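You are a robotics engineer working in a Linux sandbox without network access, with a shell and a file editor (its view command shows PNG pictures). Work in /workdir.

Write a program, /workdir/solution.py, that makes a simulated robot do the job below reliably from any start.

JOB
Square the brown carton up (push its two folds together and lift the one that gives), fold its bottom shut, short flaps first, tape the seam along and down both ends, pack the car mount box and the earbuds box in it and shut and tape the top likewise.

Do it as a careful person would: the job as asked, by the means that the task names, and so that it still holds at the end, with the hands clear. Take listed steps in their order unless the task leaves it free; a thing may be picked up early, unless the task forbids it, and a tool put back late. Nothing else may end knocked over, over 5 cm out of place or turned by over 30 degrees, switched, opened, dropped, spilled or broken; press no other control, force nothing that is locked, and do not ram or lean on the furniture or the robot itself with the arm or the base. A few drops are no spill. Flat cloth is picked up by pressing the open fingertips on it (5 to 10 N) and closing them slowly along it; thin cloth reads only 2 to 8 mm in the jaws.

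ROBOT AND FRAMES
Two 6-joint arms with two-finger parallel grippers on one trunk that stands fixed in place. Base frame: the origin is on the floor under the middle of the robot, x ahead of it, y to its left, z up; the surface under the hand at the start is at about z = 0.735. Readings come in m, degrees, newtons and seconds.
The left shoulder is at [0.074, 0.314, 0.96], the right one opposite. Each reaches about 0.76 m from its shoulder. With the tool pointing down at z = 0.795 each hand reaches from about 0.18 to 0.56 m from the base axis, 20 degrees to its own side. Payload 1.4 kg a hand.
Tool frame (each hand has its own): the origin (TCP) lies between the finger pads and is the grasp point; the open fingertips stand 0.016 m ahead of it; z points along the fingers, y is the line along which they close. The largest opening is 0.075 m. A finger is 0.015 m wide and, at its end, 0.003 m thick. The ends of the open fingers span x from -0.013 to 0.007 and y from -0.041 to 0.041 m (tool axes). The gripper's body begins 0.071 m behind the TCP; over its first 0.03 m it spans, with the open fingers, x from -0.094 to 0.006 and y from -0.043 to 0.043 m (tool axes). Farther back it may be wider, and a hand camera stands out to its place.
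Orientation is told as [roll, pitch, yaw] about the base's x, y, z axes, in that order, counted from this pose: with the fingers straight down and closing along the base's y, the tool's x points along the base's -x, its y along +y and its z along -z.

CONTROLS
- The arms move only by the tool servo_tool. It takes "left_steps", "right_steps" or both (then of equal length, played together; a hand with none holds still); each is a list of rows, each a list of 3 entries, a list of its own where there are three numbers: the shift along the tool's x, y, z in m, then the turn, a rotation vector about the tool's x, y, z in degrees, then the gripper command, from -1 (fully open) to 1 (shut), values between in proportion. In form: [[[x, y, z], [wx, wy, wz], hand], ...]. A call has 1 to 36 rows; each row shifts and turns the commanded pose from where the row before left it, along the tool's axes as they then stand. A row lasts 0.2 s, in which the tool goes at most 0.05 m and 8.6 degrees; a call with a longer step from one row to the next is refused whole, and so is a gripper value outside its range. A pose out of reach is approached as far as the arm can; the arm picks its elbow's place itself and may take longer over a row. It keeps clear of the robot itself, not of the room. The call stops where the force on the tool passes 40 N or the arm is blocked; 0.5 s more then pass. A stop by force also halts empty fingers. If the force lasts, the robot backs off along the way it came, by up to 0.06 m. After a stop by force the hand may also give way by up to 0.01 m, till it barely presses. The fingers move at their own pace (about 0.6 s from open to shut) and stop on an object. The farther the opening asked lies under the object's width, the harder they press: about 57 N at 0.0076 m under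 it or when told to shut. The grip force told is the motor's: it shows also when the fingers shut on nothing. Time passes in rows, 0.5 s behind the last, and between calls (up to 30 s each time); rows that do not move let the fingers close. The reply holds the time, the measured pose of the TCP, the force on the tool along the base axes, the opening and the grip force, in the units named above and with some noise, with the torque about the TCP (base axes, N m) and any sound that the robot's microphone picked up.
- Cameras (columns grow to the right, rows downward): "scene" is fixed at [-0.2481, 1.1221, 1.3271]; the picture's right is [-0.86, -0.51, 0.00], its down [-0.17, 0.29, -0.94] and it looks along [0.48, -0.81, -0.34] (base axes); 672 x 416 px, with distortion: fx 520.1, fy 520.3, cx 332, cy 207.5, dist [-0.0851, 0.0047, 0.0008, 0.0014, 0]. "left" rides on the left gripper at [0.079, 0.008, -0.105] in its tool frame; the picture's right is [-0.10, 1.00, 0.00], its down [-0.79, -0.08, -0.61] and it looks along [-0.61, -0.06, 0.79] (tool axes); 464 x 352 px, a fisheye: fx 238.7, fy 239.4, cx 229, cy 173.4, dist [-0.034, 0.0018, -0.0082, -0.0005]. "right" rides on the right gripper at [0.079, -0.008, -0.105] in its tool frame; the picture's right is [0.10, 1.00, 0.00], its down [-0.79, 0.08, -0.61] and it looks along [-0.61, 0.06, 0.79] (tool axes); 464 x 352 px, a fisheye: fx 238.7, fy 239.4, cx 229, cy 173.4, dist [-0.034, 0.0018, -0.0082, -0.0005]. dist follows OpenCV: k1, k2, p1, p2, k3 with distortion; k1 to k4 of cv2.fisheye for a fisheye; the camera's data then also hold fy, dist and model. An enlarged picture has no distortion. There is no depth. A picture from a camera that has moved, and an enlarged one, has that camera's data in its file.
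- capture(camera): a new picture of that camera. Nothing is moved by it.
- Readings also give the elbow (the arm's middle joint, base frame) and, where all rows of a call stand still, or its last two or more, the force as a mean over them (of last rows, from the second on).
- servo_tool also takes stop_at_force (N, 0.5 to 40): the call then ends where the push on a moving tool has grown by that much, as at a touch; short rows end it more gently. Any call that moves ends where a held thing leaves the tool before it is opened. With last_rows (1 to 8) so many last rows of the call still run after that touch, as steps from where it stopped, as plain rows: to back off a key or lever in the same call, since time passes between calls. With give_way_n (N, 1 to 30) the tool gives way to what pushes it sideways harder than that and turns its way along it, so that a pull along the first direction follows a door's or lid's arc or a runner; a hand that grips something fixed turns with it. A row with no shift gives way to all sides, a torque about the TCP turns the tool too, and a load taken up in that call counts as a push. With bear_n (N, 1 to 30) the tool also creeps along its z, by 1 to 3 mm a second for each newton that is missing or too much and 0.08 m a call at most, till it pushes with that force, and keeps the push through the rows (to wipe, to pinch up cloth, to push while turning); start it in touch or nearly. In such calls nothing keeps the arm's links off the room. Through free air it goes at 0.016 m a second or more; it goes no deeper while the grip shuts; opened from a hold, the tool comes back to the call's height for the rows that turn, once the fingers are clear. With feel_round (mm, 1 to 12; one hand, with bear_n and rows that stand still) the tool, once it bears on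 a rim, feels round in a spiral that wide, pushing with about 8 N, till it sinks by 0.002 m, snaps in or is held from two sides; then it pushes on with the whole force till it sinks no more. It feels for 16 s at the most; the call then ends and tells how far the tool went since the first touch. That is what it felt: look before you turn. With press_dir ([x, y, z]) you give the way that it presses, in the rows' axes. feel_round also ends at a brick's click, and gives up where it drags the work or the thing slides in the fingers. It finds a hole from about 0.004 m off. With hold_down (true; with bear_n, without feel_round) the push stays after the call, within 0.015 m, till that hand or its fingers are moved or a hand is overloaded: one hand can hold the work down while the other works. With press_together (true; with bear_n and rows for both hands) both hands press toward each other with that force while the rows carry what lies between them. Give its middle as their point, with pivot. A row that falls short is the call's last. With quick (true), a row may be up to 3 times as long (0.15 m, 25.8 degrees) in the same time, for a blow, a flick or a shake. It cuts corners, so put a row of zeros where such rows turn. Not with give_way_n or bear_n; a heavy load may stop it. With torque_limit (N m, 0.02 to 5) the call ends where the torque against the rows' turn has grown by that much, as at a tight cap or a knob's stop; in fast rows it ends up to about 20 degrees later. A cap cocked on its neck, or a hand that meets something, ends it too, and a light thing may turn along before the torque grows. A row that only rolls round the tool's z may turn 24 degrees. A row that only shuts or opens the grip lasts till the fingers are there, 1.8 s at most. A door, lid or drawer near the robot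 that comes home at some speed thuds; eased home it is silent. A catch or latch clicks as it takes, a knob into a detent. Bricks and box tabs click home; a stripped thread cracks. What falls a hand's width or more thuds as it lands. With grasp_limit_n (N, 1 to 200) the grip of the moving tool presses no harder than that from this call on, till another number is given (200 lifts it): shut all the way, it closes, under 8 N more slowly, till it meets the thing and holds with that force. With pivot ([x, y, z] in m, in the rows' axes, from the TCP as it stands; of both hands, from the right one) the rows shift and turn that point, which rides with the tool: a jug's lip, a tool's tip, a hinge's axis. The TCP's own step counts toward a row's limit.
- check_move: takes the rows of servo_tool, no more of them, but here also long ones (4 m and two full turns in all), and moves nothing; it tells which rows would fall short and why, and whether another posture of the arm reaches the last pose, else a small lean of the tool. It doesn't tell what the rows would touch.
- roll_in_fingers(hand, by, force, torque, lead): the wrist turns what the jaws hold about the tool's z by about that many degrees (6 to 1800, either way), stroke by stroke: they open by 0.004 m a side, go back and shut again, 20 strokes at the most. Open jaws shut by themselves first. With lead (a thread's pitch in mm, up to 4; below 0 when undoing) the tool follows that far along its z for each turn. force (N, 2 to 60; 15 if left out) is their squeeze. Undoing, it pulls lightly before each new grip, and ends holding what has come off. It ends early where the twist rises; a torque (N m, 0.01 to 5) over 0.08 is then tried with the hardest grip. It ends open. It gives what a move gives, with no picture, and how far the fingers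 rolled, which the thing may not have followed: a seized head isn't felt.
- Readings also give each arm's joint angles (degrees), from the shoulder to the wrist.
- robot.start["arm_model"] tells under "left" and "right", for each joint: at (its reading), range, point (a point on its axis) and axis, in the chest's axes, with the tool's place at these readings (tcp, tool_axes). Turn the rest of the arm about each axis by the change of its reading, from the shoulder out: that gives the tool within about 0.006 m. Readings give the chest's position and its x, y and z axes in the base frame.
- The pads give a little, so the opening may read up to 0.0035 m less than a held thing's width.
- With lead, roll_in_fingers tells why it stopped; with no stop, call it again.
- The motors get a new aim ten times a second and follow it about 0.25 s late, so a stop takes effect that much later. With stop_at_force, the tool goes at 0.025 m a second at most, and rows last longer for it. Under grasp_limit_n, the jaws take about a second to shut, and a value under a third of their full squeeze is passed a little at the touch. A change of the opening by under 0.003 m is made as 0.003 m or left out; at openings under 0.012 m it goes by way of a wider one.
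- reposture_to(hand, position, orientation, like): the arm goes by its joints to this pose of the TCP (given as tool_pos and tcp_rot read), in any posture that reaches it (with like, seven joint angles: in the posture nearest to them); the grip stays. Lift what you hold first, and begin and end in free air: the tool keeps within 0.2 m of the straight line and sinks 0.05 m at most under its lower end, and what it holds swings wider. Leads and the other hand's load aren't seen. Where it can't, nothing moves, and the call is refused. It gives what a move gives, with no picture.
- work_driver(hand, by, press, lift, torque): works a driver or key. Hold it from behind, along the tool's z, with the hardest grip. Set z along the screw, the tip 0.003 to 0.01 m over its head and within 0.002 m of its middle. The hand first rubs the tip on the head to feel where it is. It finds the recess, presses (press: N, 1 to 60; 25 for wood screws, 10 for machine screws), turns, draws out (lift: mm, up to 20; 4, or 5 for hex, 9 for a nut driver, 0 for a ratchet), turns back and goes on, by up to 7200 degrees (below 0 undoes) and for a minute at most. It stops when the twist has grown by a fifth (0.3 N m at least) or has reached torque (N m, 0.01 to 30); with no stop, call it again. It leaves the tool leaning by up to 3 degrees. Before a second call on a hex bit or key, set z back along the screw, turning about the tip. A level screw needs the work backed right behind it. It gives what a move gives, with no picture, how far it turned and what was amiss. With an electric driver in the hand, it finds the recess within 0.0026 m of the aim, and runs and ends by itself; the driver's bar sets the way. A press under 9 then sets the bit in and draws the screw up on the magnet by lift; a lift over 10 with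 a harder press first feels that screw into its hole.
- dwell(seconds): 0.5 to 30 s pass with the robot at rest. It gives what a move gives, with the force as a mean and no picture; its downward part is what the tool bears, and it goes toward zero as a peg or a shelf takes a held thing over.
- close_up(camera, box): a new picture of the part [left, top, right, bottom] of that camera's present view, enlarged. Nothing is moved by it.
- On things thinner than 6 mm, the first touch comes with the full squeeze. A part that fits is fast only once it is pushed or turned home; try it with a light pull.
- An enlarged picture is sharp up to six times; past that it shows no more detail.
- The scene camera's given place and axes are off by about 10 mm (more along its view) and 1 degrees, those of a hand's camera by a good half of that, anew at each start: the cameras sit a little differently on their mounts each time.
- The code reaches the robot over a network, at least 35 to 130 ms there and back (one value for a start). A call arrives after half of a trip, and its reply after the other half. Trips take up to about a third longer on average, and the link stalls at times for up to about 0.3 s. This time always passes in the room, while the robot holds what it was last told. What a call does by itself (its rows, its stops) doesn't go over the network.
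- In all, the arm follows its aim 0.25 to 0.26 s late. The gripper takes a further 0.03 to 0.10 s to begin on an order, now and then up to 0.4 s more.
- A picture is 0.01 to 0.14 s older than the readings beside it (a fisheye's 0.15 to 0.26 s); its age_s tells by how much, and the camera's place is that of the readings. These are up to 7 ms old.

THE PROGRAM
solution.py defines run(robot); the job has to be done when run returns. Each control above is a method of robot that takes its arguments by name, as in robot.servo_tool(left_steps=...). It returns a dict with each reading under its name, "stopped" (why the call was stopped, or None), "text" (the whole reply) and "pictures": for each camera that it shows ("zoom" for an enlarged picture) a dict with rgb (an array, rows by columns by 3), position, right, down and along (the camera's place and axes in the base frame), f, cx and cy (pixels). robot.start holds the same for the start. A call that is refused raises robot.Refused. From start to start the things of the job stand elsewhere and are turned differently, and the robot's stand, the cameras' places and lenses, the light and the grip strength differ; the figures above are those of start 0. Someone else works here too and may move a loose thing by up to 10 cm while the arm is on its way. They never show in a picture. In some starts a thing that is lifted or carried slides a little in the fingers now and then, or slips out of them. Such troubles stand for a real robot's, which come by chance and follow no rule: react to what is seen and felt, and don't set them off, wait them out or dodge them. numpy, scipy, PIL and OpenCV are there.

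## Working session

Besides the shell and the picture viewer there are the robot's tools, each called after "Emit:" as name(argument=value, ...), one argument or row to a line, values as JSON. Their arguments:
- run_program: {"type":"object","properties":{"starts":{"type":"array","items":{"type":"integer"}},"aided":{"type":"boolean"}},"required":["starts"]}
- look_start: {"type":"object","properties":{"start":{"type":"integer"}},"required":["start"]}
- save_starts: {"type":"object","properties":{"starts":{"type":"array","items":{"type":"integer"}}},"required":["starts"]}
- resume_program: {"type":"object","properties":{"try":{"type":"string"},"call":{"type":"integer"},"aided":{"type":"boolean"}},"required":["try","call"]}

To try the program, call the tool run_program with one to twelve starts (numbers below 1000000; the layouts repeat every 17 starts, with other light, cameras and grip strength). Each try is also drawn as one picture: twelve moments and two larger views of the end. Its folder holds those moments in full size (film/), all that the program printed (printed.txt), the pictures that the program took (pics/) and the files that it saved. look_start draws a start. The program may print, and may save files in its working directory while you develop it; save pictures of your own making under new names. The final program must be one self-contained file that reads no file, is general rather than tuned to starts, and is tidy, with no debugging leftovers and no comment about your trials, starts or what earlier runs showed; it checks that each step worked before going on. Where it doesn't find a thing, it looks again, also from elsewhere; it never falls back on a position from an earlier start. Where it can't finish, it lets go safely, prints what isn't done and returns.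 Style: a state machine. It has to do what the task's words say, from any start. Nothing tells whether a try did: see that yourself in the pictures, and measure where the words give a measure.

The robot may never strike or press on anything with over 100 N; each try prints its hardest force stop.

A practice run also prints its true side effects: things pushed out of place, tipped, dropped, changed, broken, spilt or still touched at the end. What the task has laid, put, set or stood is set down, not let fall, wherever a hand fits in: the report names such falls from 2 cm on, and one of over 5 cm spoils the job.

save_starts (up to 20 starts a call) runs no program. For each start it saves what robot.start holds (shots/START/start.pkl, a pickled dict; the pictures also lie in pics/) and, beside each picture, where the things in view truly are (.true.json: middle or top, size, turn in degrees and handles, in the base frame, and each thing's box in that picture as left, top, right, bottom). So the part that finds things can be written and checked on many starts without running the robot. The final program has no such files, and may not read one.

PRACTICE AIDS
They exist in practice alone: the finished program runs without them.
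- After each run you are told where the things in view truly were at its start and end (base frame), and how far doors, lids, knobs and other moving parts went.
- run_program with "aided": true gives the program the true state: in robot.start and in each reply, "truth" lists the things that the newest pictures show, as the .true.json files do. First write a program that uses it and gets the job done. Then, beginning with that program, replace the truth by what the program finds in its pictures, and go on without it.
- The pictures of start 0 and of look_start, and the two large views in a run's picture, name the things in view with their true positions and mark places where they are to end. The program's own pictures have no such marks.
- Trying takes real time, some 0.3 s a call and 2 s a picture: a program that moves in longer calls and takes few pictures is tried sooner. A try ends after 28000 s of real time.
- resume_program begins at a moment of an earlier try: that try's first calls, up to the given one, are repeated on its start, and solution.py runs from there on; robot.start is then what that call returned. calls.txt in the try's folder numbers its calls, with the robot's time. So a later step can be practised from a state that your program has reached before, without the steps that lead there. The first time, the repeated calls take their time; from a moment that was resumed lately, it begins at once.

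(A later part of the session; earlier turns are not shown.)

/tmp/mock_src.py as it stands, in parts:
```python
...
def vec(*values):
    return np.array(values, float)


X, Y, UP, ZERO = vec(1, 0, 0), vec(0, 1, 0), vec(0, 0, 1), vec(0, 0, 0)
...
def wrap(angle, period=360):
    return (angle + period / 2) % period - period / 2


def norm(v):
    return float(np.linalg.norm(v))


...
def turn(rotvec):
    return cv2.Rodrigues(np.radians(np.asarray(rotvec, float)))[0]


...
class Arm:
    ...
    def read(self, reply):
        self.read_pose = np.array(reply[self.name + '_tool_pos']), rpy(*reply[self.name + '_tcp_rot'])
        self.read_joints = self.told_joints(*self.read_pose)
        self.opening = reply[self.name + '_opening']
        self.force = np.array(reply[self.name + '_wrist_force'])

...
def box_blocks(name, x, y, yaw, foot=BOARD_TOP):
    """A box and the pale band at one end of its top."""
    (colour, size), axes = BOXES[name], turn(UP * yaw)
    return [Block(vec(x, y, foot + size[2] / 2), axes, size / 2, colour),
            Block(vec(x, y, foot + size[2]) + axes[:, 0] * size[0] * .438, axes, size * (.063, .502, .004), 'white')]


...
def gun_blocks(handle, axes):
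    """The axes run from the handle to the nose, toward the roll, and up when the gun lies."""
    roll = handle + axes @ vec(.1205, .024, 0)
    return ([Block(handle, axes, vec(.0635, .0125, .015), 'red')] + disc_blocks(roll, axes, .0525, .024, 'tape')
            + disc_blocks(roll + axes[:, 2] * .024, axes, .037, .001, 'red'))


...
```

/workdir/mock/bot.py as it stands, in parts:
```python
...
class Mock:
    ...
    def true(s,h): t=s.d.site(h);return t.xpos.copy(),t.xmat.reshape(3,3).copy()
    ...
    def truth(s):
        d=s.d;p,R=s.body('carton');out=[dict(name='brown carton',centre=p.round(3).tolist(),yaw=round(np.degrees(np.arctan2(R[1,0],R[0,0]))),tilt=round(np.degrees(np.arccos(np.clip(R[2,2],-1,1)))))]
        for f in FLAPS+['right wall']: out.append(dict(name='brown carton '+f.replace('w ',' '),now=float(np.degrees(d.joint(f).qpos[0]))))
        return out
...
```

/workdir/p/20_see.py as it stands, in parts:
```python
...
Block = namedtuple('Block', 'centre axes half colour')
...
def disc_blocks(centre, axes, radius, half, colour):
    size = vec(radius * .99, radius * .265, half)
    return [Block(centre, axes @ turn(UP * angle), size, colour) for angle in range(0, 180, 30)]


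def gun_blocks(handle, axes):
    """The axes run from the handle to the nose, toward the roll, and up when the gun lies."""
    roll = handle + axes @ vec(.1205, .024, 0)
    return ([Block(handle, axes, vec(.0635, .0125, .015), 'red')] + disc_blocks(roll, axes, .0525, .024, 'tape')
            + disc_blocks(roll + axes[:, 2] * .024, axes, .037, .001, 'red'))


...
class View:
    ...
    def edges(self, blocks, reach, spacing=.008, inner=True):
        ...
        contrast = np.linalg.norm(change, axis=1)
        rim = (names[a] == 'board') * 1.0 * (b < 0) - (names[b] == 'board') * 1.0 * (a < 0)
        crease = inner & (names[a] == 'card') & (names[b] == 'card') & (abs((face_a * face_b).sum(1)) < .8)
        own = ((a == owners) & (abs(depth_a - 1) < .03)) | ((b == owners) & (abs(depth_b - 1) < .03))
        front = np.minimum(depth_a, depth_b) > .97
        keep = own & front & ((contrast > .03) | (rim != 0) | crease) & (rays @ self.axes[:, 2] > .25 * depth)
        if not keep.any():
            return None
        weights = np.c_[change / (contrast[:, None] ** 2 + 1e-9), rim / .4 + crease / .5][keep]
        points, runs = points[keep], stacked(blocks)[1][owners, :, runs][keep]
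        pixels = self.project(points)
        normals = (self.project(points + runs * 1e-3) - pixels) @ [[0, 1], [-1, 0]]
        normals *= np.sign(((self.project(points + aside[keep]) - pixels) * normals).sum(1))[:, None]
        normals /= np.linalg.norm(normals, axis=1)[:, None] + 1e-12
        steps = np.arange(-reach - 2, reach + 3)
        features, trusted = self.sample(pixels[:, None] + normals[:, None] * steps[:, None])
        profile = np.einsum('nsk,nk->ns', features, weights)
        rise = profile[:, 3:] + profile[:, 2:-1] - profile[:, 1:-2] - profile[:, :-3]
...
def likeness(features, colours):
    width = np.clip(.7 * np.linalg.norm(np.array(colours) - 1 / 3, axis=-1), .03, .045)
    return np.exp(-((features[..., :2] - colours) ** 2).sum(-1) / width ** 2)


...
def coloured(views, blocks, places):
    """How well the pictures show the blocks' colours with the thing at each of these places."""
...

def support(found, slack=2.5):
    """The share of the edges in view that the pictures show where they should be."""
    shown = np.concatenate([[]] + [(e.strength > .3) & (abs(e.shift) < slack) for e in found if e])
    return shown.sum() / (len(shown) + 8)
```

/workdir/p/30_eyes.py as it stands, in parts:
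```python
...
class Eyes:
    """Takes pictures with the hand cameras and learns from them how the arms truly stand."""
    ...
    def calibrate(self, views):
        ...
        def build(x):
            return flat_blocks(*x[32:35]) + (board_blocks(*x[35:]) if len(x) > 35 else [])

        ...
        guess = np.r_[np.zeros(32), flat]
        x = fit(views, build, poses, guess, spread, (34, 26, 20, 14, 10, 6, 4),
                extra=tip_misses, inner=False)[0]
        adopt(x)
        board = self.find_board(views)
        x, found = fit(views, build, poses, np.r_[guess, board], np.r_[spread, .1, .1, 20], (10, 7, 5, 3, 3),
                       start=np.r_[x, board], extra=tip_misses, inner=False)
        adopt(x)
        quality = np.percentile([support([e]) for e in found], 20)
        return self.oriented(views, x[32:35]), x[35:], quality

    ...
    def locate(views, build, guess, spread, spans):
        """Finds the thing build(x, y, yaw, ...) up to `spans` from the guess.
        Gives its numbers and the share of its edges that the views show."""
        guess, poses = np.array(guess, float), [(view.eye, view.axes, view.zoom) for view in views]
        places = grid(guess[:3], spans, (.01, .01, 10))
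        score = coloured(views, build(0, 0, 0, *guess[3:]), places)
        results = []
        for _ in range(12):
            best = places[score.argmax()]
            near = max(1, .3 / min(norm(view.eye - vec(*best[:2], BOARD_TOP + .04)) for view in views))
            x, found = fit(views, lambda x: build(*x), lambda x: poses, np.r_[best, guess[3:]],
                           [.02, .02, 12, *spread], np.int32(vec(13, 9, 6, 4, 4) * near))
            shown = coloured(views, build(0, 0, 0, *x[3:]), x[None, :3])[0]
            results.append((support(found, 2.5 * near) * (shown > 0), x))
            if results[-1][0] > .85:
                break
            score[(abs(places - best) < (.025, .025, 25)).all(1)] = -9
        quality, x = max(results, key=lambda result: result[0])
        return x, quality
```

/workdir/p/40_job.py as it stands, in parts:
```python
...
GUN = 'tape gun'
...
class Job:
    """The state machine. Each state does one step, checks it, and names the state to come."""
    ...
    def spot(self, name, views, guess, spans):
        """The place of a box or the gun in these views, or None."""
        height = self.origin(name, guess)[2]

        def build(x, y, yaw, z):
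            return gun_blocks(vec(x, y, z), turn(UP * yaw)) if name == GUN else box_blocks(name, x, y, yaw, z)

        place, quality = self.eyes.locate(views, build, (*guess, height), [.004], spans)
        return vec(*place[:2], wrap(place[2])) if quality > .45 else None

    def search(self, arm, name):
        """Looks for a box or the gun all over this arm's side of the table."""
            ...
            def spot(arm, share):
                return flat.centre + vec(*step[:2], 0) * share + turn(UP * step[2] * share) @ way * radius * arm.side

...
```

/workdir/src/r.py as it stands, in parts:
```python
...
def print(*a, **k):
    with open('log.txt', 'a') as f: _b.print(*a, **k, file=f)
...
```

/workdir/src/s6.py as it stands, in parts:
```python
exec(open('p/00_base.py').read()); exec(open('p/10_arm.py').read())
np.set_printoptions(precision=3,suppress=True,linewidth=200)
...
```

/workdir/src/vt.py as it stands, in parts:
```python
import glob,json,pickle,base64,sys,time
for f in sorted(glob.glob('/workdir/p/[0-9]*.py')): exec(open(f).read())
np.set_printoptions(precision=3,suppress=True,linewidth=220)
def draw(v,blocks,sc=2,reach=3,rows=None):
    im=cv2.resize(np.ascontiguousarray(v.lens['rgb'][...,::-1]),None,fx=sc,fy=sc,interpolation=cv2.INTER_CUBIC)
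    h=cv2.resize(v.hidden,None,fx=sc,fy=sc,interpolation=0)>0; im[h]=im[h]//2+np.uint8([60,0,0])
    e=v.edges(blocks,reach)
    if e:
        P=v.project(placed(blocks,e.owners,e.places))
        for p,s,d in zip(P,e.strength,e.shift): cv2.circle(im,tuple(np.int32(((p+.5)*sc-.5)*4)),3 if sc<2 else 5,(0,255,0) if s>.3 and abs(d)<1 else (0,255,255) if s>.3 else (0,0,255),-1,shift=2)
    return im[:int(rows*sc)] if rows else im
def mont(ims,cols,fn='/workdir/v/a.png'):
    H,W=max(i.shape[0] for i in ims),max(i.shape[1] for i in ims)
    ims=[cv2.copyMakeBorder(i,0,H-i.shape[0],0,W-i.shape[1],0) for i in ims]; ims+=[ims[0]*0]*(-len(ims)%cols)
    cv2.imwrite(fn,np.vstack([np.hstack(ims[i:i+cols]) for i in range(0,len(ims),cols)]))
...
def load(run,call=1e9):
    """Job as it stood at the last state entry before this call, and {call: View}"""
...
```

```bash
cd /workdir && python3 - <<'E'
import re
def sub(f,a,b,n=1):
    s=open(f).read(); assert s.count(a)>=1,(f,a); open(f,'w').write(s.replace(a,b) if n==0 else s.replace(a,b,n))
sub('p/20_see.py','''    width = np.clip(.7 * np.linalg.norm(np.array(colours) - 1 / 3, axis=-1), .03, .045)
    return np.exp(-((features[..., :2] - colours) ** 2).sum(-1) / width ** 2)
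''','''    """How near the features are to these colours; strong ones may be paled by a glint."""
    tint, wanted = features[..., :2] - 1 / 3, np.array(colours) - 1 / 3
    full = np.linalg.norm(wanted, axis=-1) + 1e-9
    share = np.clip((tint * wanted).sum(-1) / full ** 2, np.minimum(.13 / full, 1), 1)
    return np.exp(-((tint - share[..., None] * wanted) ** 2).sum(-1) / np.clip(.7 * full, .03, .04) ** 2)
''')
sub('p/20_see.py','''    return ([Block(handle, axes, vec(.0635, .0125, .015), 'red')] + disc_blocks(roll, axes, .0525, .024, 'tape')
            + disc_blocks(roll + axes[:, 2] * .024, axes, .037, .001, 'red'))''','''    return ([Block(handle, axes, half, 'red') for half in vec((.063, .0115, .011), (.063, .008, .0145))]
            + disc_blocks(roll, axes, .0525, .024, 'tape') + disc_blocks(roll + axes[:, 2] * .024, axes, .037, .001, 'red'))''')
sub('p/20_see.py','''def support(found, slack=2.5):
    """The share of the edges in view that the pictures show where they should be."""
    shown = np.concatenate([[]] + [(e.strength > .3) & (abs(e.shift) < slack) for e in found if e])
    return shown.sum() / (len(shown) + 8)''','''def support(found, slack=2.5):
    """The share of the edges in view that the pictures show where they should be, and the weight
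    of that evidence."""
    shown = np.concatenate([[]] + [(e.strength > .3) & (abs(e.shift) < slack) for e in found if e])
    return shown.sum() / (len(shown) + 8), (shown - .4).sum()''')
sub('p/30_eyes.py','support([e]) for e','support([e])[0] for e')
sub('p/30_eyes.py','''            shown = coloured(views, build(0, 0, 0, *x[3:]), x[None, :3])[0]
            results.append((support(found, 2.5 * near) * (shown > 0), x))
            if results[-1][0] > .85:
                break
''','''            if coloured(views, build(0, 0, 0, *x[3:]), x[None, :3])[0] > 0:
                results.append((*support(found, 2.5 * near), x))
                if results[-1][0] > .88:
                    break
''')
sub('p/30_eyes.py','        results = []\n','        results = [(0, 0, guess)]\n')
sub('p/30_eyes.py','quality, x = max(results, key=lambda result: result[0])','quality, _, x = max(results, key=lambda result: result[1])')
E
cat > src/spots.py <<'E'
# regression test of Job.spot on all hover views with truth
exec(open('/workdir/src/vt.py').read())
import re
rng=np.random.default_rng(0)
for run in sys.argv[1:]:
    job,V=load(run); log=open(glob.glob(f'/workdir/runs/{run}*')[0]+'/log.txt').read()
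    for m in re.finditer(r'spot #(\d+) (tape gun|car mount box|earbuds box)',log):
        c,name=int(m[1]),m[2]; v=V[c]
        if c<=18: vs=[V[k] for k in sorted(V) if k<=18 and V[k].arm is (job.right if name==GUN else job.left)]
        else: vs=[v]
        T=next((t for w in vs for k,t in w.truth.items() if name in k),None)
        if not T: print(run,c,name,'no truth'); continue
        t=vec(*(T['handles'][0] if name==GUN else T['centre'])[:2],T['yaw'])
        guess,spans=(t+rng.uniform(-1,1,3)*(.06,.06,25),(.12,.12,40)) if c>18 else ((.38,-.56,10),(.2,.27,60)) if name==GUN else ((.42,.17,0),(.25,.3,175))
        q=[0]; loc=job.eyes.locate
        def L(*a):
            r=Eyes.locate(*a); q[0]=r[1]; return r
        job.eyes.locate=L; t0=time.time()
        p=job.spot(name,vs,guess,spans)
        print(run,c,name,'q %.2f'%q[0],None if p is None else np.r_[(p-t)[:2]*1000,wrap(p[2]-t[2])].round(),'%.1fs'%(time.time()-t0))
E
python3 src/spots.py 054_start3 051_start3 051_start7 051_start0 051_start5 2>&1 | head -60
```

```text
054_start3 132 tape gun q 0.83 [ 5. -0.  0.] 0.4s
054_start3 134 tape gun q 0.80 [8. 2. 1.] 0.4s
054_start3 154 tape gun q 0.74 [5. 4. 1.] 0.4s
054_start3 156 tape gun q 0.89 [3. 6. 2.] 0.1s
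054_start3 158 tape gun q 0.84 [3. 6. 1.] 0.4s
054_start3 160 tape gun q 0.89 [2. 8. 1.] 0.1s
054_start3 162 tape gun q 0.81 [3. 7. 1.] 0.4s
054_start3 164 tape gun q 0.89 [3. 7. 2.] 0.1s
054_start3 166 tape gun q 0.76 [13.  0.  6.] 0.4s
054_start3 168 tape gun q 0.89 [0. 9. 1.] 0.1s
054_start3 170 tape gun q 0.84 [3. 6. 2.] 0.4s
054_start3 172 tape gun q 0.89 [3. 8. 2.] 0.1s
054_start3 174 tape gun q 0.88 [5. 5. 1.] 0.4s
054_start3 176 tape gun q 0.89 [2. 8. 1.] 0.1s
054_start3 178 tape gun q 0.85 [2. 6. 1.] 0.4s
054_start3 180 tape gun q 0.89 [3. 8. 2.] 0.1s
054_start3 182 tape gun q 0.72 [11.  2.  5.] 0.4s
051_start3 17 car mount box q 0.77 [ -2.  -1. -90.] 4.0s
051_start3 17 earbuds box q 0.50 [ -3.  -2. 159.] 4.0s
051_start3 18 tape gun q 0.00 None 2.9s
051_start3 20 car mount box q 0.43 None 0.1s
051_start3 22 car mount box q 0.00 None 0.1s
051_start3 36 earbuds box q 0.00 None 0.1s
051_start3 38 earbuds box q 0.00 None 0.1s
051_start7 17 car mount box q 0.86 [-13.  -2. -89.] 4.1s
051_start7 17 earbuds box q 0.00 None 4.5s
051_start7 18 tape gun q 0.00 None 3.0s
051_start7 20 car mount box q 0.00 None 0.1s
051_start7 22 car mount box q 0.00 None 0.1s
051_start7 25 car mount box q 0.45 None 0.1s
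051_start7 27 car mount box q 0.00 None 0.1s
051_start7 29 car mount box q 0.38 None 0.1s
051_start0 17 car mount box q 0.86 [ 10.  -6. -90.] 4.4s
051_start0 17 earbuds box q 0.00 None 4.6s
051_start0 18 tape gun q 0.00 None 3.2s
051_start0 20 car mount box q 0.35 None 0.1s
051_start0 22 car mount box q 0.37 None 0.1s
051_start5 17 car mount box q 0.75 [-11.  -1. -90.] 4.4s
051_start5 17 earbuds box q 0.83 [-12.  -2. -89.] 4.4s
051_start5 18 tape gun q 0.00 None 3.1s
051_start5 20 car mount box q 0.42 None 0.1s
051_start5 22 car mount box q 0.00 None 0.1s
051_start5 36 earbuds box q 0.00 None 0.1s
051_start5 38 earbuds box q 0.35 None 0.1s
```

```bash
cd /workdir && grep "spot" runs/051_start[0357]/log.txt | cut -c1-140 | head -40; sed -i "s/,T\['yaw'\])$/,T['yaw']-90*(name!=GUN))/" src/spots.py; cat > /tmp/a.py <<'E'
exec(open('src/vt.py').read())
job,V=load('051_start7')
vs=[V[k] for k in sorted(V) if k<=18]
T=next(t for w in vs for k,t in w.truth.items() if 'gun' in k); h=T['handles'][0]; print(T)
G=gun_blocks(vec(h[0],h[1],.77),turn(UP*T['yaw']))
print(coloured(vs[1::2],gun_blocks(vec(0,0,.77),np.eye(3)),np.array([(h[0],h[1],T['yaw'])])))
mont([draw(v,G,1) for v in vs[1::2]],3)
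E
python3 /tmp/a.py
```

```text
runs/051_start0/log.txt:  spot #17 car mount box [  0.345   0.266 131.905] ([0.335, 0.272, 0.765], -138.0)
runs/051_start0/log.txt:  spot #17 earbuds box [ 0.562  0.27  87.459] ([0.555, 0.281, 0.757], 176.0)
runs/051_start0/log.txt:  spot #18 tape gun [ 0.404 -0.479 11.998] ([0.39, -0.47, 0.77], 10.0)
runs/051_start0/log.txt:  spot #20 car mount box [  0.344   0.268 131.877] ([0.335, 0.272, 0.765], -138.0)
runs/051_start0/log.txt:  spot #22 car mount box [  0.345   0.268 132.333] ([0.335, 0.272, 0.765], -138.0)
runs/051_start3/log.txt:  spot #17 car mount box [  0.255   0.045 134.061] ([0.257, 0.044, 0.765], -131.0)
runs/051_start3/log.txt:  spot #17 earbuds box [ 0.456  0.15  31.17 ] ([0.46, 0.151, 0.757], 121.0)
runs/051_start3/log.txt:  spot #18 tape gun [ 0.292 -0.61  13.153] ([0.284, -0.607, 0.77], 10.0)
runs/051_start3/log.txt:  spot #20 car mount box [  0.254   0.044 138.355] ([0.257, 0.044, 0.765], -131.0)
runs/051_start3/log.txt:  spot #22 car mount box [  0.255   0.044 138.832] ([0.257, 0.044, 0.765], -131.0)
runs/051_start3/log.txt:  spot #36 earbuds box [ 0.461  0.154 31.74 ] ([0.46, 0.151, 0.757], 121.0)
runs/051_start3/log.txt:  spot #38 earbuds box [ 0.458  0.153 35.153] ([0.46, 0.151, 0.757], 121.0)
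runs/051_start5/log.txt:  spot #17 car mount box [  0.355   0.138 110.961] ([0.366, 0.139, 0.765], -159.0)
runs/051_start5/log.txt:  spot #17 earbuds box [ 0.392  0.018 17.023] ([0.404, 0.02, 0.757], 107.0)
runs/051_start5/log.txt:  spot #18 tape gun [ 0.434 -0.597  8.838] ([0.435, -0.598, 0.77], 9.0)
runs/051_start5/log.txt:  spot #20 car mount box [  0.357   0.144 109.935] ([0.366, 0.139, 0.765], -159.0)
runs/051_start5/log.txt:  spot #22 car mount box [  0.355   0.143 111.649] ([0.366, 0.139, 0.765], -159.0)
runs/051_start5/log.txt:  spot #36 earbuds box [ 0.393  0.019 17.813] ([0.404, 0.02, 0.757], 107.0)
runs/051_start5/log.txt:  spot #38 earbuds box [ 0.393  0.019 17.816] ([0.404, 0.02, 0.757], 107.0)
runs/051_start7/log.txt:  spot #17 car mount box [ 0.57   0.191 42.926] ([0.583, 0.193, 0.765], 132.0)
runs/051_start7/log.txt:  spot #17 earbuds box [ 0.425  0.304 21.491] ([0.436, 0.303, 0.757], 115.0)
runs/051_start7/log.txt:  spot #18 tape gun [ 0.444 -0.47   9.74 ] ([0.444, -0.476, 0.77], 10.0)
runs/051_start7/log.txt:  spot #20 car mount box [ 0.572  0.193 42.59 ] ([0.583, 0.193, 0.765], 132.0)
runs/051_start7/log.txt:  spot #22 car mount box None ([0.583, 0.193, 0.765], 132.0)
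runs/051_start7/log.txt:  spot #25 car mount box [ 0.568  0.192 51.713] ([0.583, 0.193, 0.765], 132.0)
runs/051_start7/log.txt:  spot #27 car mount box [ 0.572  0.191 41.927] ([0.583, 0.193, 0.765], 132.0)
runs/051_start7/log.txt:  spot #29 car mount box [ 0.573  0.195 42.748] ([0.583, 0.193, 0.765], 132.0)
{'name': 'red tape gun', 'centre': [0.533, -0.442, 0.77], 'size': [0.307, 0.125, 0.058], 'yaw': 10.0, 'tilt': 0, 'foot_top_z': [0.741, 0.799], 'handles': [[0.444, -0.476, 0.77]]}
[0.185]
```

View /workdir/v/a.png

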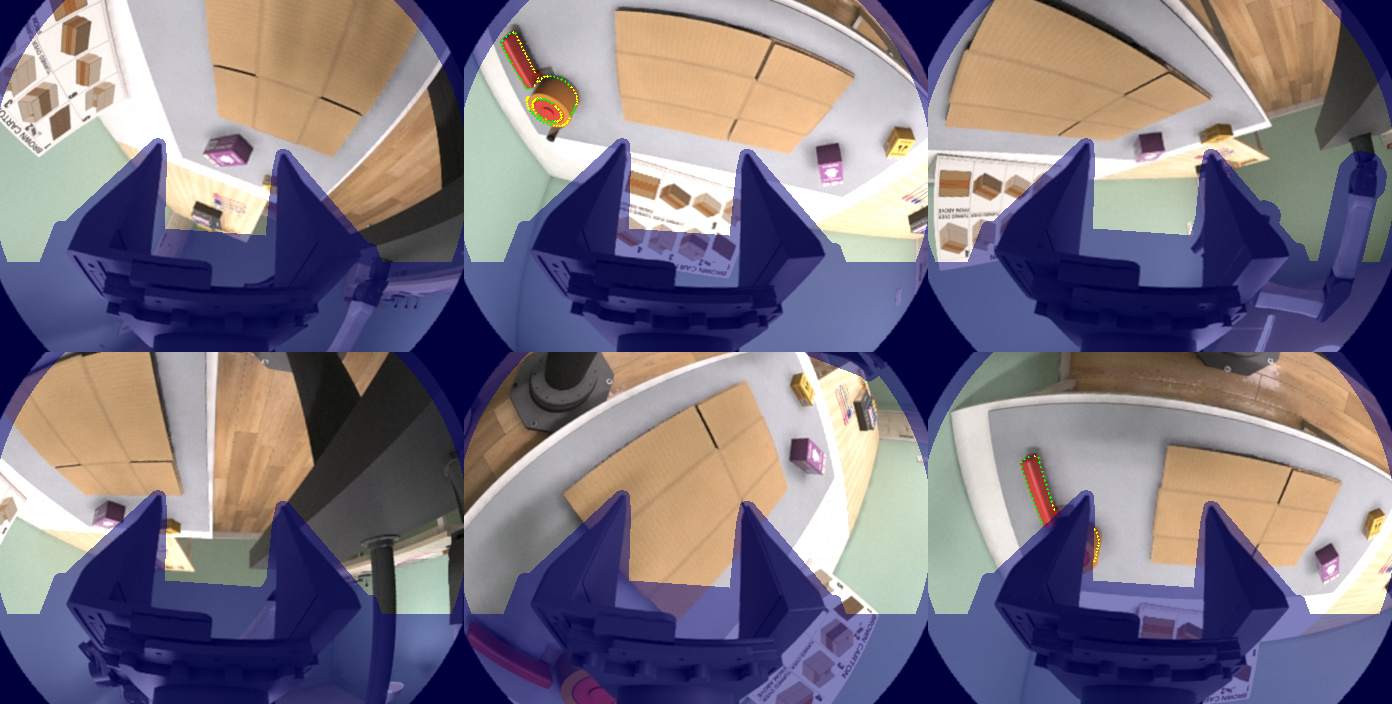

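```bash
cd /workdir && cat > src/sub.py <<'E'
def sub(f,a,b,n=1):
    f='/workdir/p/'+{'b':'00_base.py','a':'10_arm.py','s':'20_see.py','e':'30_eyes.py','c':'35_carton.py','j':'40_job.py'}.get(f,f)
    s=open(f).read(); assert s.count(a)==n or n==0 and a in s,(f,s.count(a),a); open(f,'w').write(s.replace(a,b))
def method(name,text,f='/workdir/p/40_job.py',before=None):
    """replace (or insert before another) a method"""
    import re
    s=open(f).read(); text=text.strip('\n')+'\n\n' if text.strip() else ''
    m=re.search(r'(    @\w+\n)?    def %s\(.*?\n\n(?=    def |    # ---|    @|\n|\Z)'%(before or name),s+'\n',re.S)
    assert m,name
    open(f,'w').write(s[:m.start()]+text+s[(m.start() if before else m.end()):])
E
python3 - <<'E'
exec(open('/workdir/src/sub.py').read())
sub('s','strong ones may be paled by a glint','the strong red may be paled by a glint')
sub('s','np.minimum(.13 / full, 1), 1)','np.where(full > .27, .4, 1), 1)')
sub('s','np.clip(.7 * full, .03, .04)','np.clip(.7 * full, .03, .045)')
E
python3 src/spots.py 054_start3 051_start3 051_start7 051_start0 051_start5 2>&1 | awk 'NR<5||NR>15'
```

```text
054_start3 132 tape gun q 0.82 [ 6. -0.  0.] 0.5s
054_start3 134 tape gun q 0.80 [8. 2. 1.] 0.4s
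054_start3 154 tape gun q 0.74 [5. 4. 1.] 0.4s
054_start3 156 tape gun q 0.89 [3. 6. 2.] 0.1s
054_start3 180 tape gun q 0.89 [3. 8. 1.] 0.1s
054_start3 182 tape gun q 0.73 [12.  1.  5.] 0.4s
051_start3 17 car mount box q 0.77 [-2. -1. -0.] 4.8s
051_start3 17 earbuds box q 0.93 [-4. -1.  0.] 4.4s
051_start3 18 tape gun q 0.94 [ 7. -0.  2.] 1.3s
051_start3 20 car mount box q 0.66 [-3.  0. -1.] 0.1s
051_start3 22 car mount box q 0.73 [-2. -0. -0.] 0.1s
051_start3 36 earbuds box q 0.80 [1. 2. 0.] 0.1s
051_start3 38 earbuds box q 0.84 [-0.  1. -3.] 0.1s
051_start7 17 car mount box q 0.86 [-13.  -2.   1.] 4.6s
051_start7 17 earbuds box q 0.76 [-11.   1.  -4.] 4.6s
051_start7 18 tape gun q 0.94 [2. 2. 2.] 1.3s
051_start7 20 car mount box q 0.64 [-12.   2.   3.] 0.1s
051_start7 22 car mount box q 0.45 None 0.1s
051_start7 25 car mount box q 0.49 [-20.   9. -19.] 0.1s
051_start7 27 car mount box q 0.66 [-12.  -3.   0.] 0.1s
051_start7 29 car mount box q 0.87 [-10.   3.   2.] 0.1s
051_start0 17 car mount box q 0.86 [10. -6. -0.] 4.3s
051_start0 17 earbuds box q 0.94 [  7. -11.   1.] 3.9s
051_start0 18 tape gun q 0.94 [13. -7.  1.] 1.1s
051_start0 20 car mount box q 0.60 [ 9. -3.  0.] 0.1s
051_start0 22 car mount box q 0.75 [10. -4. -1.] 0.1s
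051_start5 17 car mount box q 0.75 [-11.  -1.  -0.] 4.1s
051_start5 17 earbuds box q 0.84 [-12.  -2.   0.] 4.2s
051_start5 18 tape gun q 0.93 [-0. -2.  1.] 1.1s
051_start5 20 car mount box q 0.86 [-9.  5. -1.] 0.1s
051_start5 22 car mount box q 0.84 [-11.   4.   1.] 0.1s
051_start5 36 earbuds box q 0.84 [-11.  -1.  -1.] 0.1s
051_start5 38 earbuds box q 0.74 [-11.  -1.   1.] 0.1s
```

```bash
cd /workdir && cat > /tmp/a.py <<'E'
exec(open('src/vt.py').read())
job,V=load('051_start7')
B=box_blocks('car mount box',.572,.193,42.6)
ims=[draw(V[c],B,1.5,rows=290) for c in (20,22,25,27)]
job,V=load('051_start0')
ims+=[draw(V[c],box_blocks('car mount box',.344,.268,132),1.5,rows=290) for c in (20,22)]
mont(ims,2)
E
python3 /tmp/a.py
```

```text
(no output)
```

View /workdir/v/a.png

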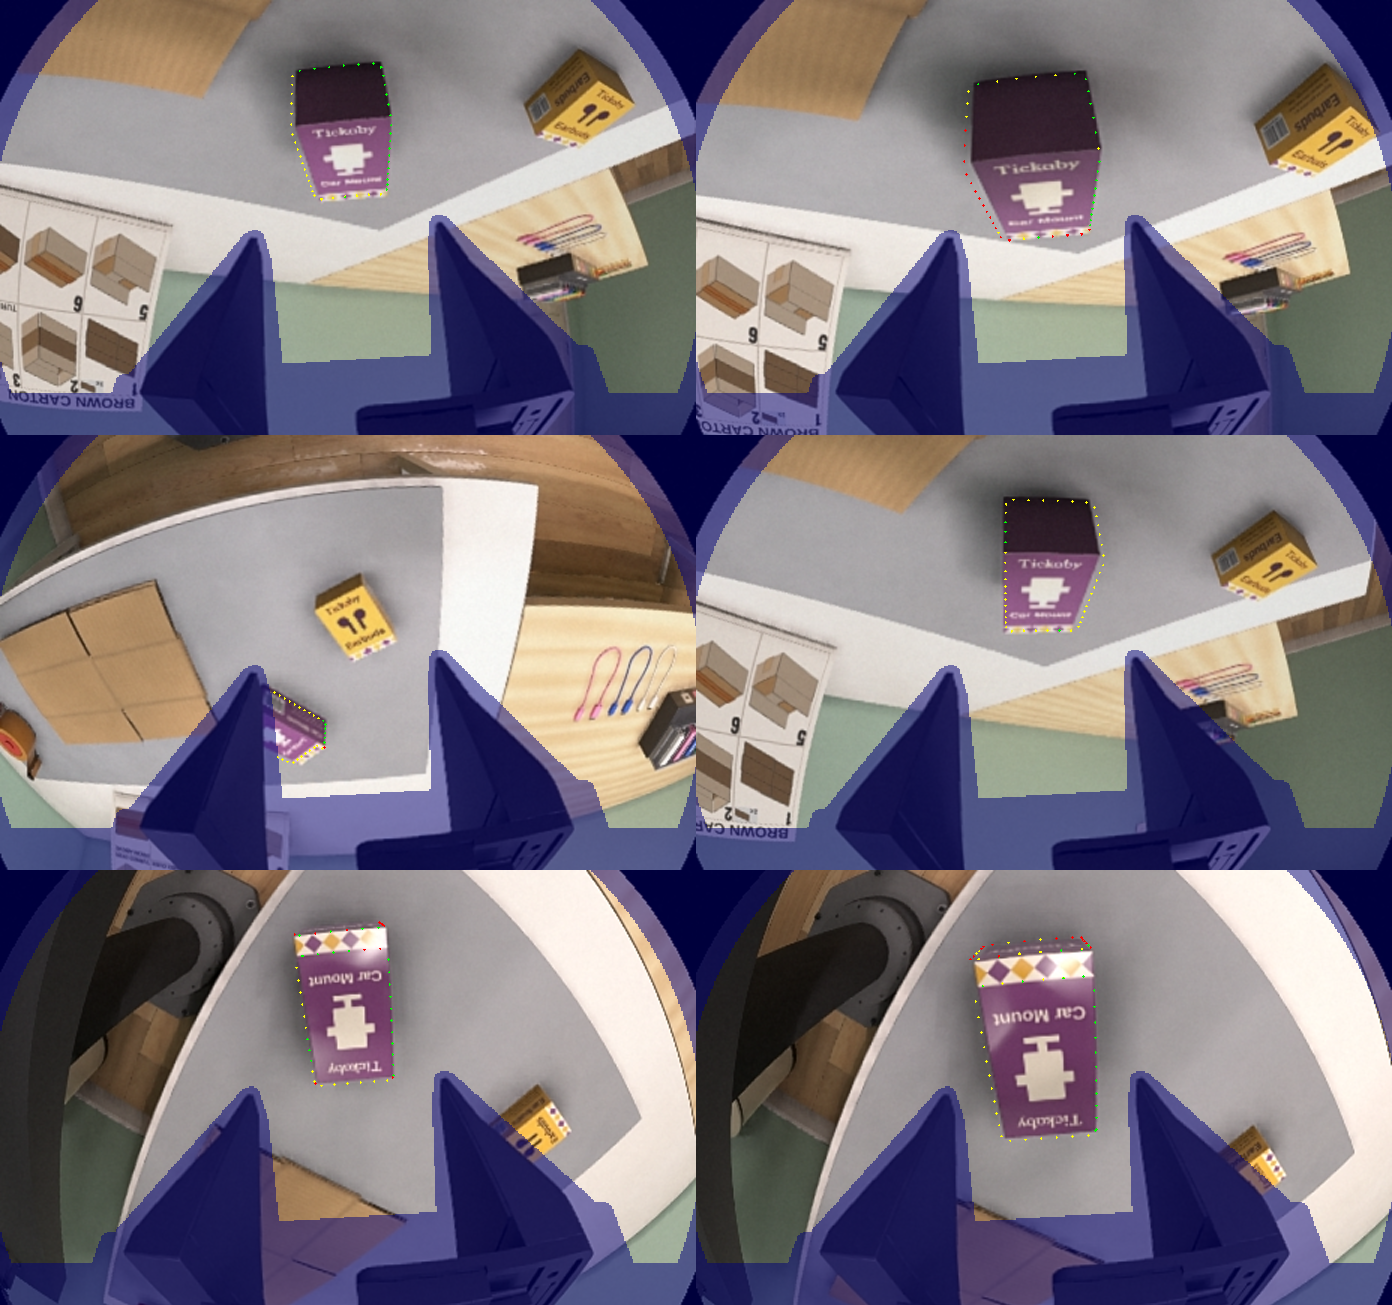

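```bash
cd /workdir && python3 - <<'E'
import json,glob
for s in (0,3,5,7,10):
  for f in glob.glob(f'/workdir/shots/{s}/pics/*.true.json')[:3]:
    L=json.load(open(f)); L=L if isinstance(L,list) else L.get('things',L)
    for t in L:
        if ' box' in t['name']: print(s,t['name'],t['size'],end='; ')
  print()
exec(open('/workdir/src/sub.py').read())
sub('s','''        weights = np.c_[change / (contrast[:, None] ** 2 + 1e-9), rim / .4 + crease / .5][keep]
''','''        dark = (names[a] == 'purple') * 1.0 - (names[b] == 'purple')
        weights = np.c_[change * ((1 - .6 * abs(dark)) / (contrast ** 2 + 1e-9))[:, None],
                        rim / .4 + crease / .5 + dark][keep]
''')
E
python3 src/spots.py  051_start3 051_start7 051_start0 051_start5 2>&1 | grep mount
```

```text
0 car mount box [0.055, 0.105, 0.048]; 0 earbuds box [0.054, 0.075, 0.032]; 0 car mount box [0.055, 0.105, 0.048]; 0 earbuds box [0.054, 0.075, 0.032]; 0 car mount box [0.055, 0.105, 0.048]; 0 earbuds box [0.054, 0.075, 0.032]; 
3 car mount box [0.055, 0.105, 0.048]; 3 earbuds box [0.054, 0.075, 0.032]; 3 car mount box [0.055, 0.105, 0.048]; 3 earbuds box [0.054, 0.075, 0.032]; 3 car mount box [0.055, 0.105, 0.048]; 3 earbuds box [0.054, 0.075, 0.032]; 
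5 car mount box [0.055, 0.105, 0.048]; 5 earbuds box [0.054, 0.075, 0.032]; 5 car mount box [0.055, 0.105, 0.048]; 5 earbuds box [0.054, 0.075, 0.032]; 5 car mount box [0.055, 0.105, 0.048]; 5 earbuds box [0.054, 0.075, 0.032]; 
7 car mount box [0.055, 0.105, 0.048]; 7 earbuds box [0.054, 0.075, 0.032]; 7 car mount box [0.055, 0.105, 0.048]; 7 earbuds box [0.054, 0.075, 0.032]; 7 car mount box [0.055, 0.105, 0.048]; 7 earbuds box [0.054, 0.075, 0.032]; 
10 car mount box [0.055, 0.105, 0.048]; 10 earbuds box [0.054, 0.075, 0.032]; 10 car mount box [0.055, 0.105, 0.048]; 10 earbuds box [0.054, 0.075, 0.032]; 10 car mount box [0.055, 0.105, 0.048]; 10 earbuds box [0.054, 0.075, 0.032]; 
051_start3 17 car mount box q 0.78 [-2.  0. -3.] 4.6s
051_start3 20 car mount box q 0.55 [-3.  0. -0.] 0.1s
051_start3 22 car mount box q 0.66 [-2. -0. -1.] 0.1s
051_start7 17 car mount box q 0.89 [-13.  -1.   1.] 3.7s
051_start7 20 car mount box q 0.80 [-11.   1.   1.] 0.1s
051_start7 22 car mount box q 0.52 [-13.   0.   2.] 0.1s
051_start7 25 car mount box q 0.79 [-16.   1.  -0.] 0.1s
051_start7 27 car mount box q 0.78 [-10.  -6.  -0.] 0.1s
051_start7 29 car mount box q 0.85 [-11.   2.   2.] 0.1s
051_start0 17 car mount box q 0.89 [10. -6. -0.] 3.8s
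051_start0 20 car mount box q 0.65 [ 9. -4. -0.] 0.1s
051_start0 22 car mount box q 0.64 [10. -5. -1.] 0.1s
051_start5 17 car mount box q 0.77 [-10.  -1.  -0.] 4.3s
051_start5 20 car mount box q 0.79 [-10.   5.   1.] 0.1s
051_start5 22 car mount box q 0.81 [-11.   4.  -0.] 0.1s
```

```bash
cd /workdir && python3 - <<'E'
exec(open('/workdir/src/sub.py').read())
sub('j','(*guess, height), [.004], spans','(*guess, height), [.008], spans')
sub('../src/spots.py',"r=Eyes.locate(*a); q[0]=r[1]; return r","r=Eyes.locate(*a); q[:]=r[1],r[0][3]-a[2][3]; return r")
sub('../src/spots.py',"'q %.2f'%q[0],","'q %.2f dz %.0f'%(q[0],q[1]*1000),")
E
python3 src/spots.py  051_start3 051_start7 051_start0 051_start5 2>&1 | grep -v " 1[78] "; python3 src/spots.py 054_start3 | head -5
```

```text
051_start3 20 car mount box q 0.55 dz -0 [-3.  0. -0.] 0.1s
051_start3 22 car mount box q 0.65 dz -1 [-2. -0. -1.] 0.1s
051_start3 36 earbuds box q 0.80 dz -2 [2. 3. 1.] 0.1s
051_start3 38 earbuds box q 0.80 dz -4 [1. 3. 1.] 0.1s
051_start7 20 car mount box q 0.87 dz -6 [-8.  4.  1.] 0.1s
051_start7 22 car mount box q 0.87 dz -6 [-9.  4.  1.] 0.1s
051_start7 25 car mount box q 0.79 dz -2 [-14.   1.  -0.] 0.1s
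051_start7 27 car mount box q 0.85 dz -5 [-9. -1. -0.] 0.1s
051_start7 29 car mount box q 0.87 dz -4 [-8.  4.  1.] 0.1s
051_start0 20 car mount box q 0.65 dz -0 [ 9. -4. -0.] 0.1s
051_start0 22 car mount box q 0.65 dz -3 [11. -5. -0.] 0.1s
051_start5 20 car mount box q 0.79 dz 0 [-10.   5.   1.] 0.1s
051_start5 22 car mount box q 0.82 dz -2 [-10.   3.  -0.] 0.1s
051_start5 36 earbuds box q 0.80 dz -1 [-10.  -1.  -1.] 0.1s
051_start5 38 earbuds box q 0.84 dz -5 [-8.  1.  1.] 0.1s
054_start3 132 tape gun q 0.83 dz 2 [ 5. -2.  1.] 0.4s
054_start3 134 tape gun q 0.79 dz -1 [8. 2. 1.] 0.4s
054_start3 154 tape gun q 0.74 dz 2 [5. 4. 1.] 0.4s
054_start3 156 tape gun q 0.89 dz 2 [2. 7. 2.] 0.1s
054_start3 158 tape gun q 0.86 dz 2 [3. 6. 1.] 0.4s
```

```bash
cd /workdir && cat mock/job.py | head -70; cat mock/smoke.py; cat src/lay.py | head -30; nproc
```

```text
"""python3 mock/job.py START [first state] [last state] : the job in the mock with oracle perception; snapshots in mock/snap"""
import sys,time,glob,traceback;sys.path.insert(0,'/workdir/mock')
from bot import *
src=''.join(open(f).read() for f in sorted(glob.glob('/workdir/p/[0-9]*.py')))+open('/workdir/p/dev.py').read()
open('/tmp/mock_src.py','w').write(src)
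import importlib.util
spec=importlib.util.spec_from_file_location('mock_src','/tmp/mock_src.py');S=importlib.util.module_from_spec(spec);sys.modules['mock_src']=S;spec.loader.exec_module(S)
N=int(sys.argv[1]);first=int(sys.argv[2]) if len(sys.argv)>2 else 0;last=int(sys.argv[3]) if len(sys.argv)>3 else 99
_h=Mock.hinges
def hinges(s): _h(s);s.m.qpos_spring[s.m.joint('right wall').qposadr]=0
Mock.hinges=hinges
r=Mock(N,lay={'car mount box':(.3,.445,-80),'earbuds box':(.46,.445,-90)} if os.environ.get('FAR') else None,film=.5);m,d=r.m,r.d
vec,UP=S.vec,S.UP
r.peak={f:0 for f in FLAPS};r.taped=set()
def hinge_hook(s):
    for f in FLAPS:
        j=m.joint(f);a=d.joint(f).qpos[0];sg=1
        if f in s.taped: m.jnt_stiffness[j.id]=3;m.qpos_spring[j.qposadr]=np.pi/2;continue
        s.peak[f]=max(s.peak[f],a);m.jnt_stiffness[j.id]=.25 if f[0] in 'fb' else .12;m.dof_frictionloss[j.dofadr]=.01
        m.qpos_spring[j.qposadr]=(.6 if f[0] in 'fb' else .68)*s.peak[f] if s.peak[f]>.7 else 0
    j=m.joint('right wall')
    m.qpos_spring[j.qposadr]=1.6 if d.joint('right wall').qpos[0]>.35 else 0
    m.jnt_stiffness[j.id]=.2
    if s.taped: m.jnt_stiffness[j.id]=10
    if s.taped: m.qpos_spring[j.qposadr]=np.pi/2
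r.hook=hinge_hook;state='survey';t0=1e9
def yaw_of(v): return np.degrees(np.arctan2(v[1],v[0]))
def oracle_carton(stances):
    c,R,a,_=S.true_carton(job.body);standing=abs(R[2,1])>.7
    st=next((s for s in stances if s.standing==standing),None)
    if st is None: raise S.Trouble('oracle: stance')
    yaw=st.yaw+S.wrap(yaw_of(R[:,0])-st.yaw,180)
    axes=S.turn(UP*yaw)@S.turn(S.X*90*standing);side=R@vec(S.cos(a),0,S.sin(a));side*=np.sign(side@axes[:,2])
    return st._replace(x=c[0],y=c[1],yaw=yaw,shear=S.atan2(side@axes[:,2],side@axes[:,0]))
def thing(name):
    p,R=r.body('gun' if name==S.GUN else name)
    return vec(p[0],p[1],yaw_of(R[:,0]) if name==S.GUN else S.wrap(yaw_of(R[:,1]),180))
class Eyes:
    def __init__(s,body): s.body=body
    def take(s,arm): s.body.note(r.capture(arm.name))
    def calibrate(s,views):
        c=oracle_carton([S.Carton(0,0,-60,2,False,0,0)]);return vec(*c[:3]),vec(*r.lay['board'],0),1
S.Eyes=Eyes
def look(s,stances): 
    try:
        c=oracle_carton(stances)
        if os.environ.get('V'): print('  see',np.round(c[:4],3))
        return 1,c
    except S.Trouble: return 0,None
S.Job.match=look
def spot(s,name,views,guess,spans):
    p=thing(name)
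    if name!=S.GUN: p[2]=guess[2]+S.wrap(p[2]-guess[2],180)
    return p
S.Job.spot=spot
_rs=S.Job.run_strip
def run_strip(s):
    R=r.body('carton')[1];e='top' if R[2,1]>0 else 'bottom'
    r.taped|={f'front {e} flap',f'back {e} flap'};_rs(s)
S.Job.run_strip=run_strip
def teleport(c,R):
    for n in('right wall','left wall','back wall'): d.joint(n).qpos=np.pi/2
    d.joint('carton').qpos=[*(c-R@vec(0,0,.075)),*Rot.from_matrix(R).as_quat()[[3,0,1,2]]];d.qvel[:]=0;r.run(.5)
_sq=S.Job.square
def square(s):
    o=_sq(s);teleport(vec(s.carton.x,s.carton.y,.741+.0775),Rz(-90));return o
S.Job.square=square
_tu=S.Job.tip_up
def tip_up(s):
    o=_tu(s);teleport(vec(.435,.025,.8685),S.turn(S.Y*90)@Rz(-90));s.find_carton();return o
"""Runs solution.py (dev runner) on the mock with still pictures: plumbing only."""
import sys,os,runpy;sys.path.insert(0,'/workdir/mock')
from bot import *
os.makedirs('/tmp/smoke',exist_ok=True);os.chdir('/tmp/smoke')
S=pickle.load(open('/workdir/shots/0/start.pkl','rb'));r=Mock(0);r.start['pictures']=S['pictures'];r.start['time_s']=0
def capture(camera):
    o=r.reply();p=dict(S['pictures'][camera])
    if camera!='scene':
        p0,R0=np.array(S[camera+'_tool_pos']),rpy(*S[camera+'_tcp_rot']);p1,R1=r.read(camera);D=R1@R0.T
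        p['position']=p1+D@(p['position']-p0)
        for k in ('right','down','along'): p[k]=D@p[k]
    o['pictures'][camera]=p;return o
r.capture=capture
runpy.run_path('/workdir/solution.py')['run'](r)
import json,numpy as np
for n in range(17):
    T={}
    for c in ('scene','left','right'):
        for t in json.load(open(f'/workdir/shots/{n}/pics/000_{c}.true.json'))['things']: T[t['name']]=t
    f=lambda k:(*np.round(T[k]['centre'][:2],3).tolist(),T[k].get('yaw')) if k in T else None
    c=None
    if 'brown carton back wall' in T:
        a,k=np.array(T['brown carton']['centre']),np.array(T['brown carton back wall']['centre']); c=(*((a+k)/2)[:2].round(3).tolist(),round(np.degrees(np.arctan2(*(k-a)[1::-1]))))
    g=T.get('red tape gun')
    print(n,'board',f('packing board'),'flat',c,'purple',f('car mount box'),'yellow',f('earbuds box'),'gun',g and (g['handles'][0][:2],g['yaw']))
2
```

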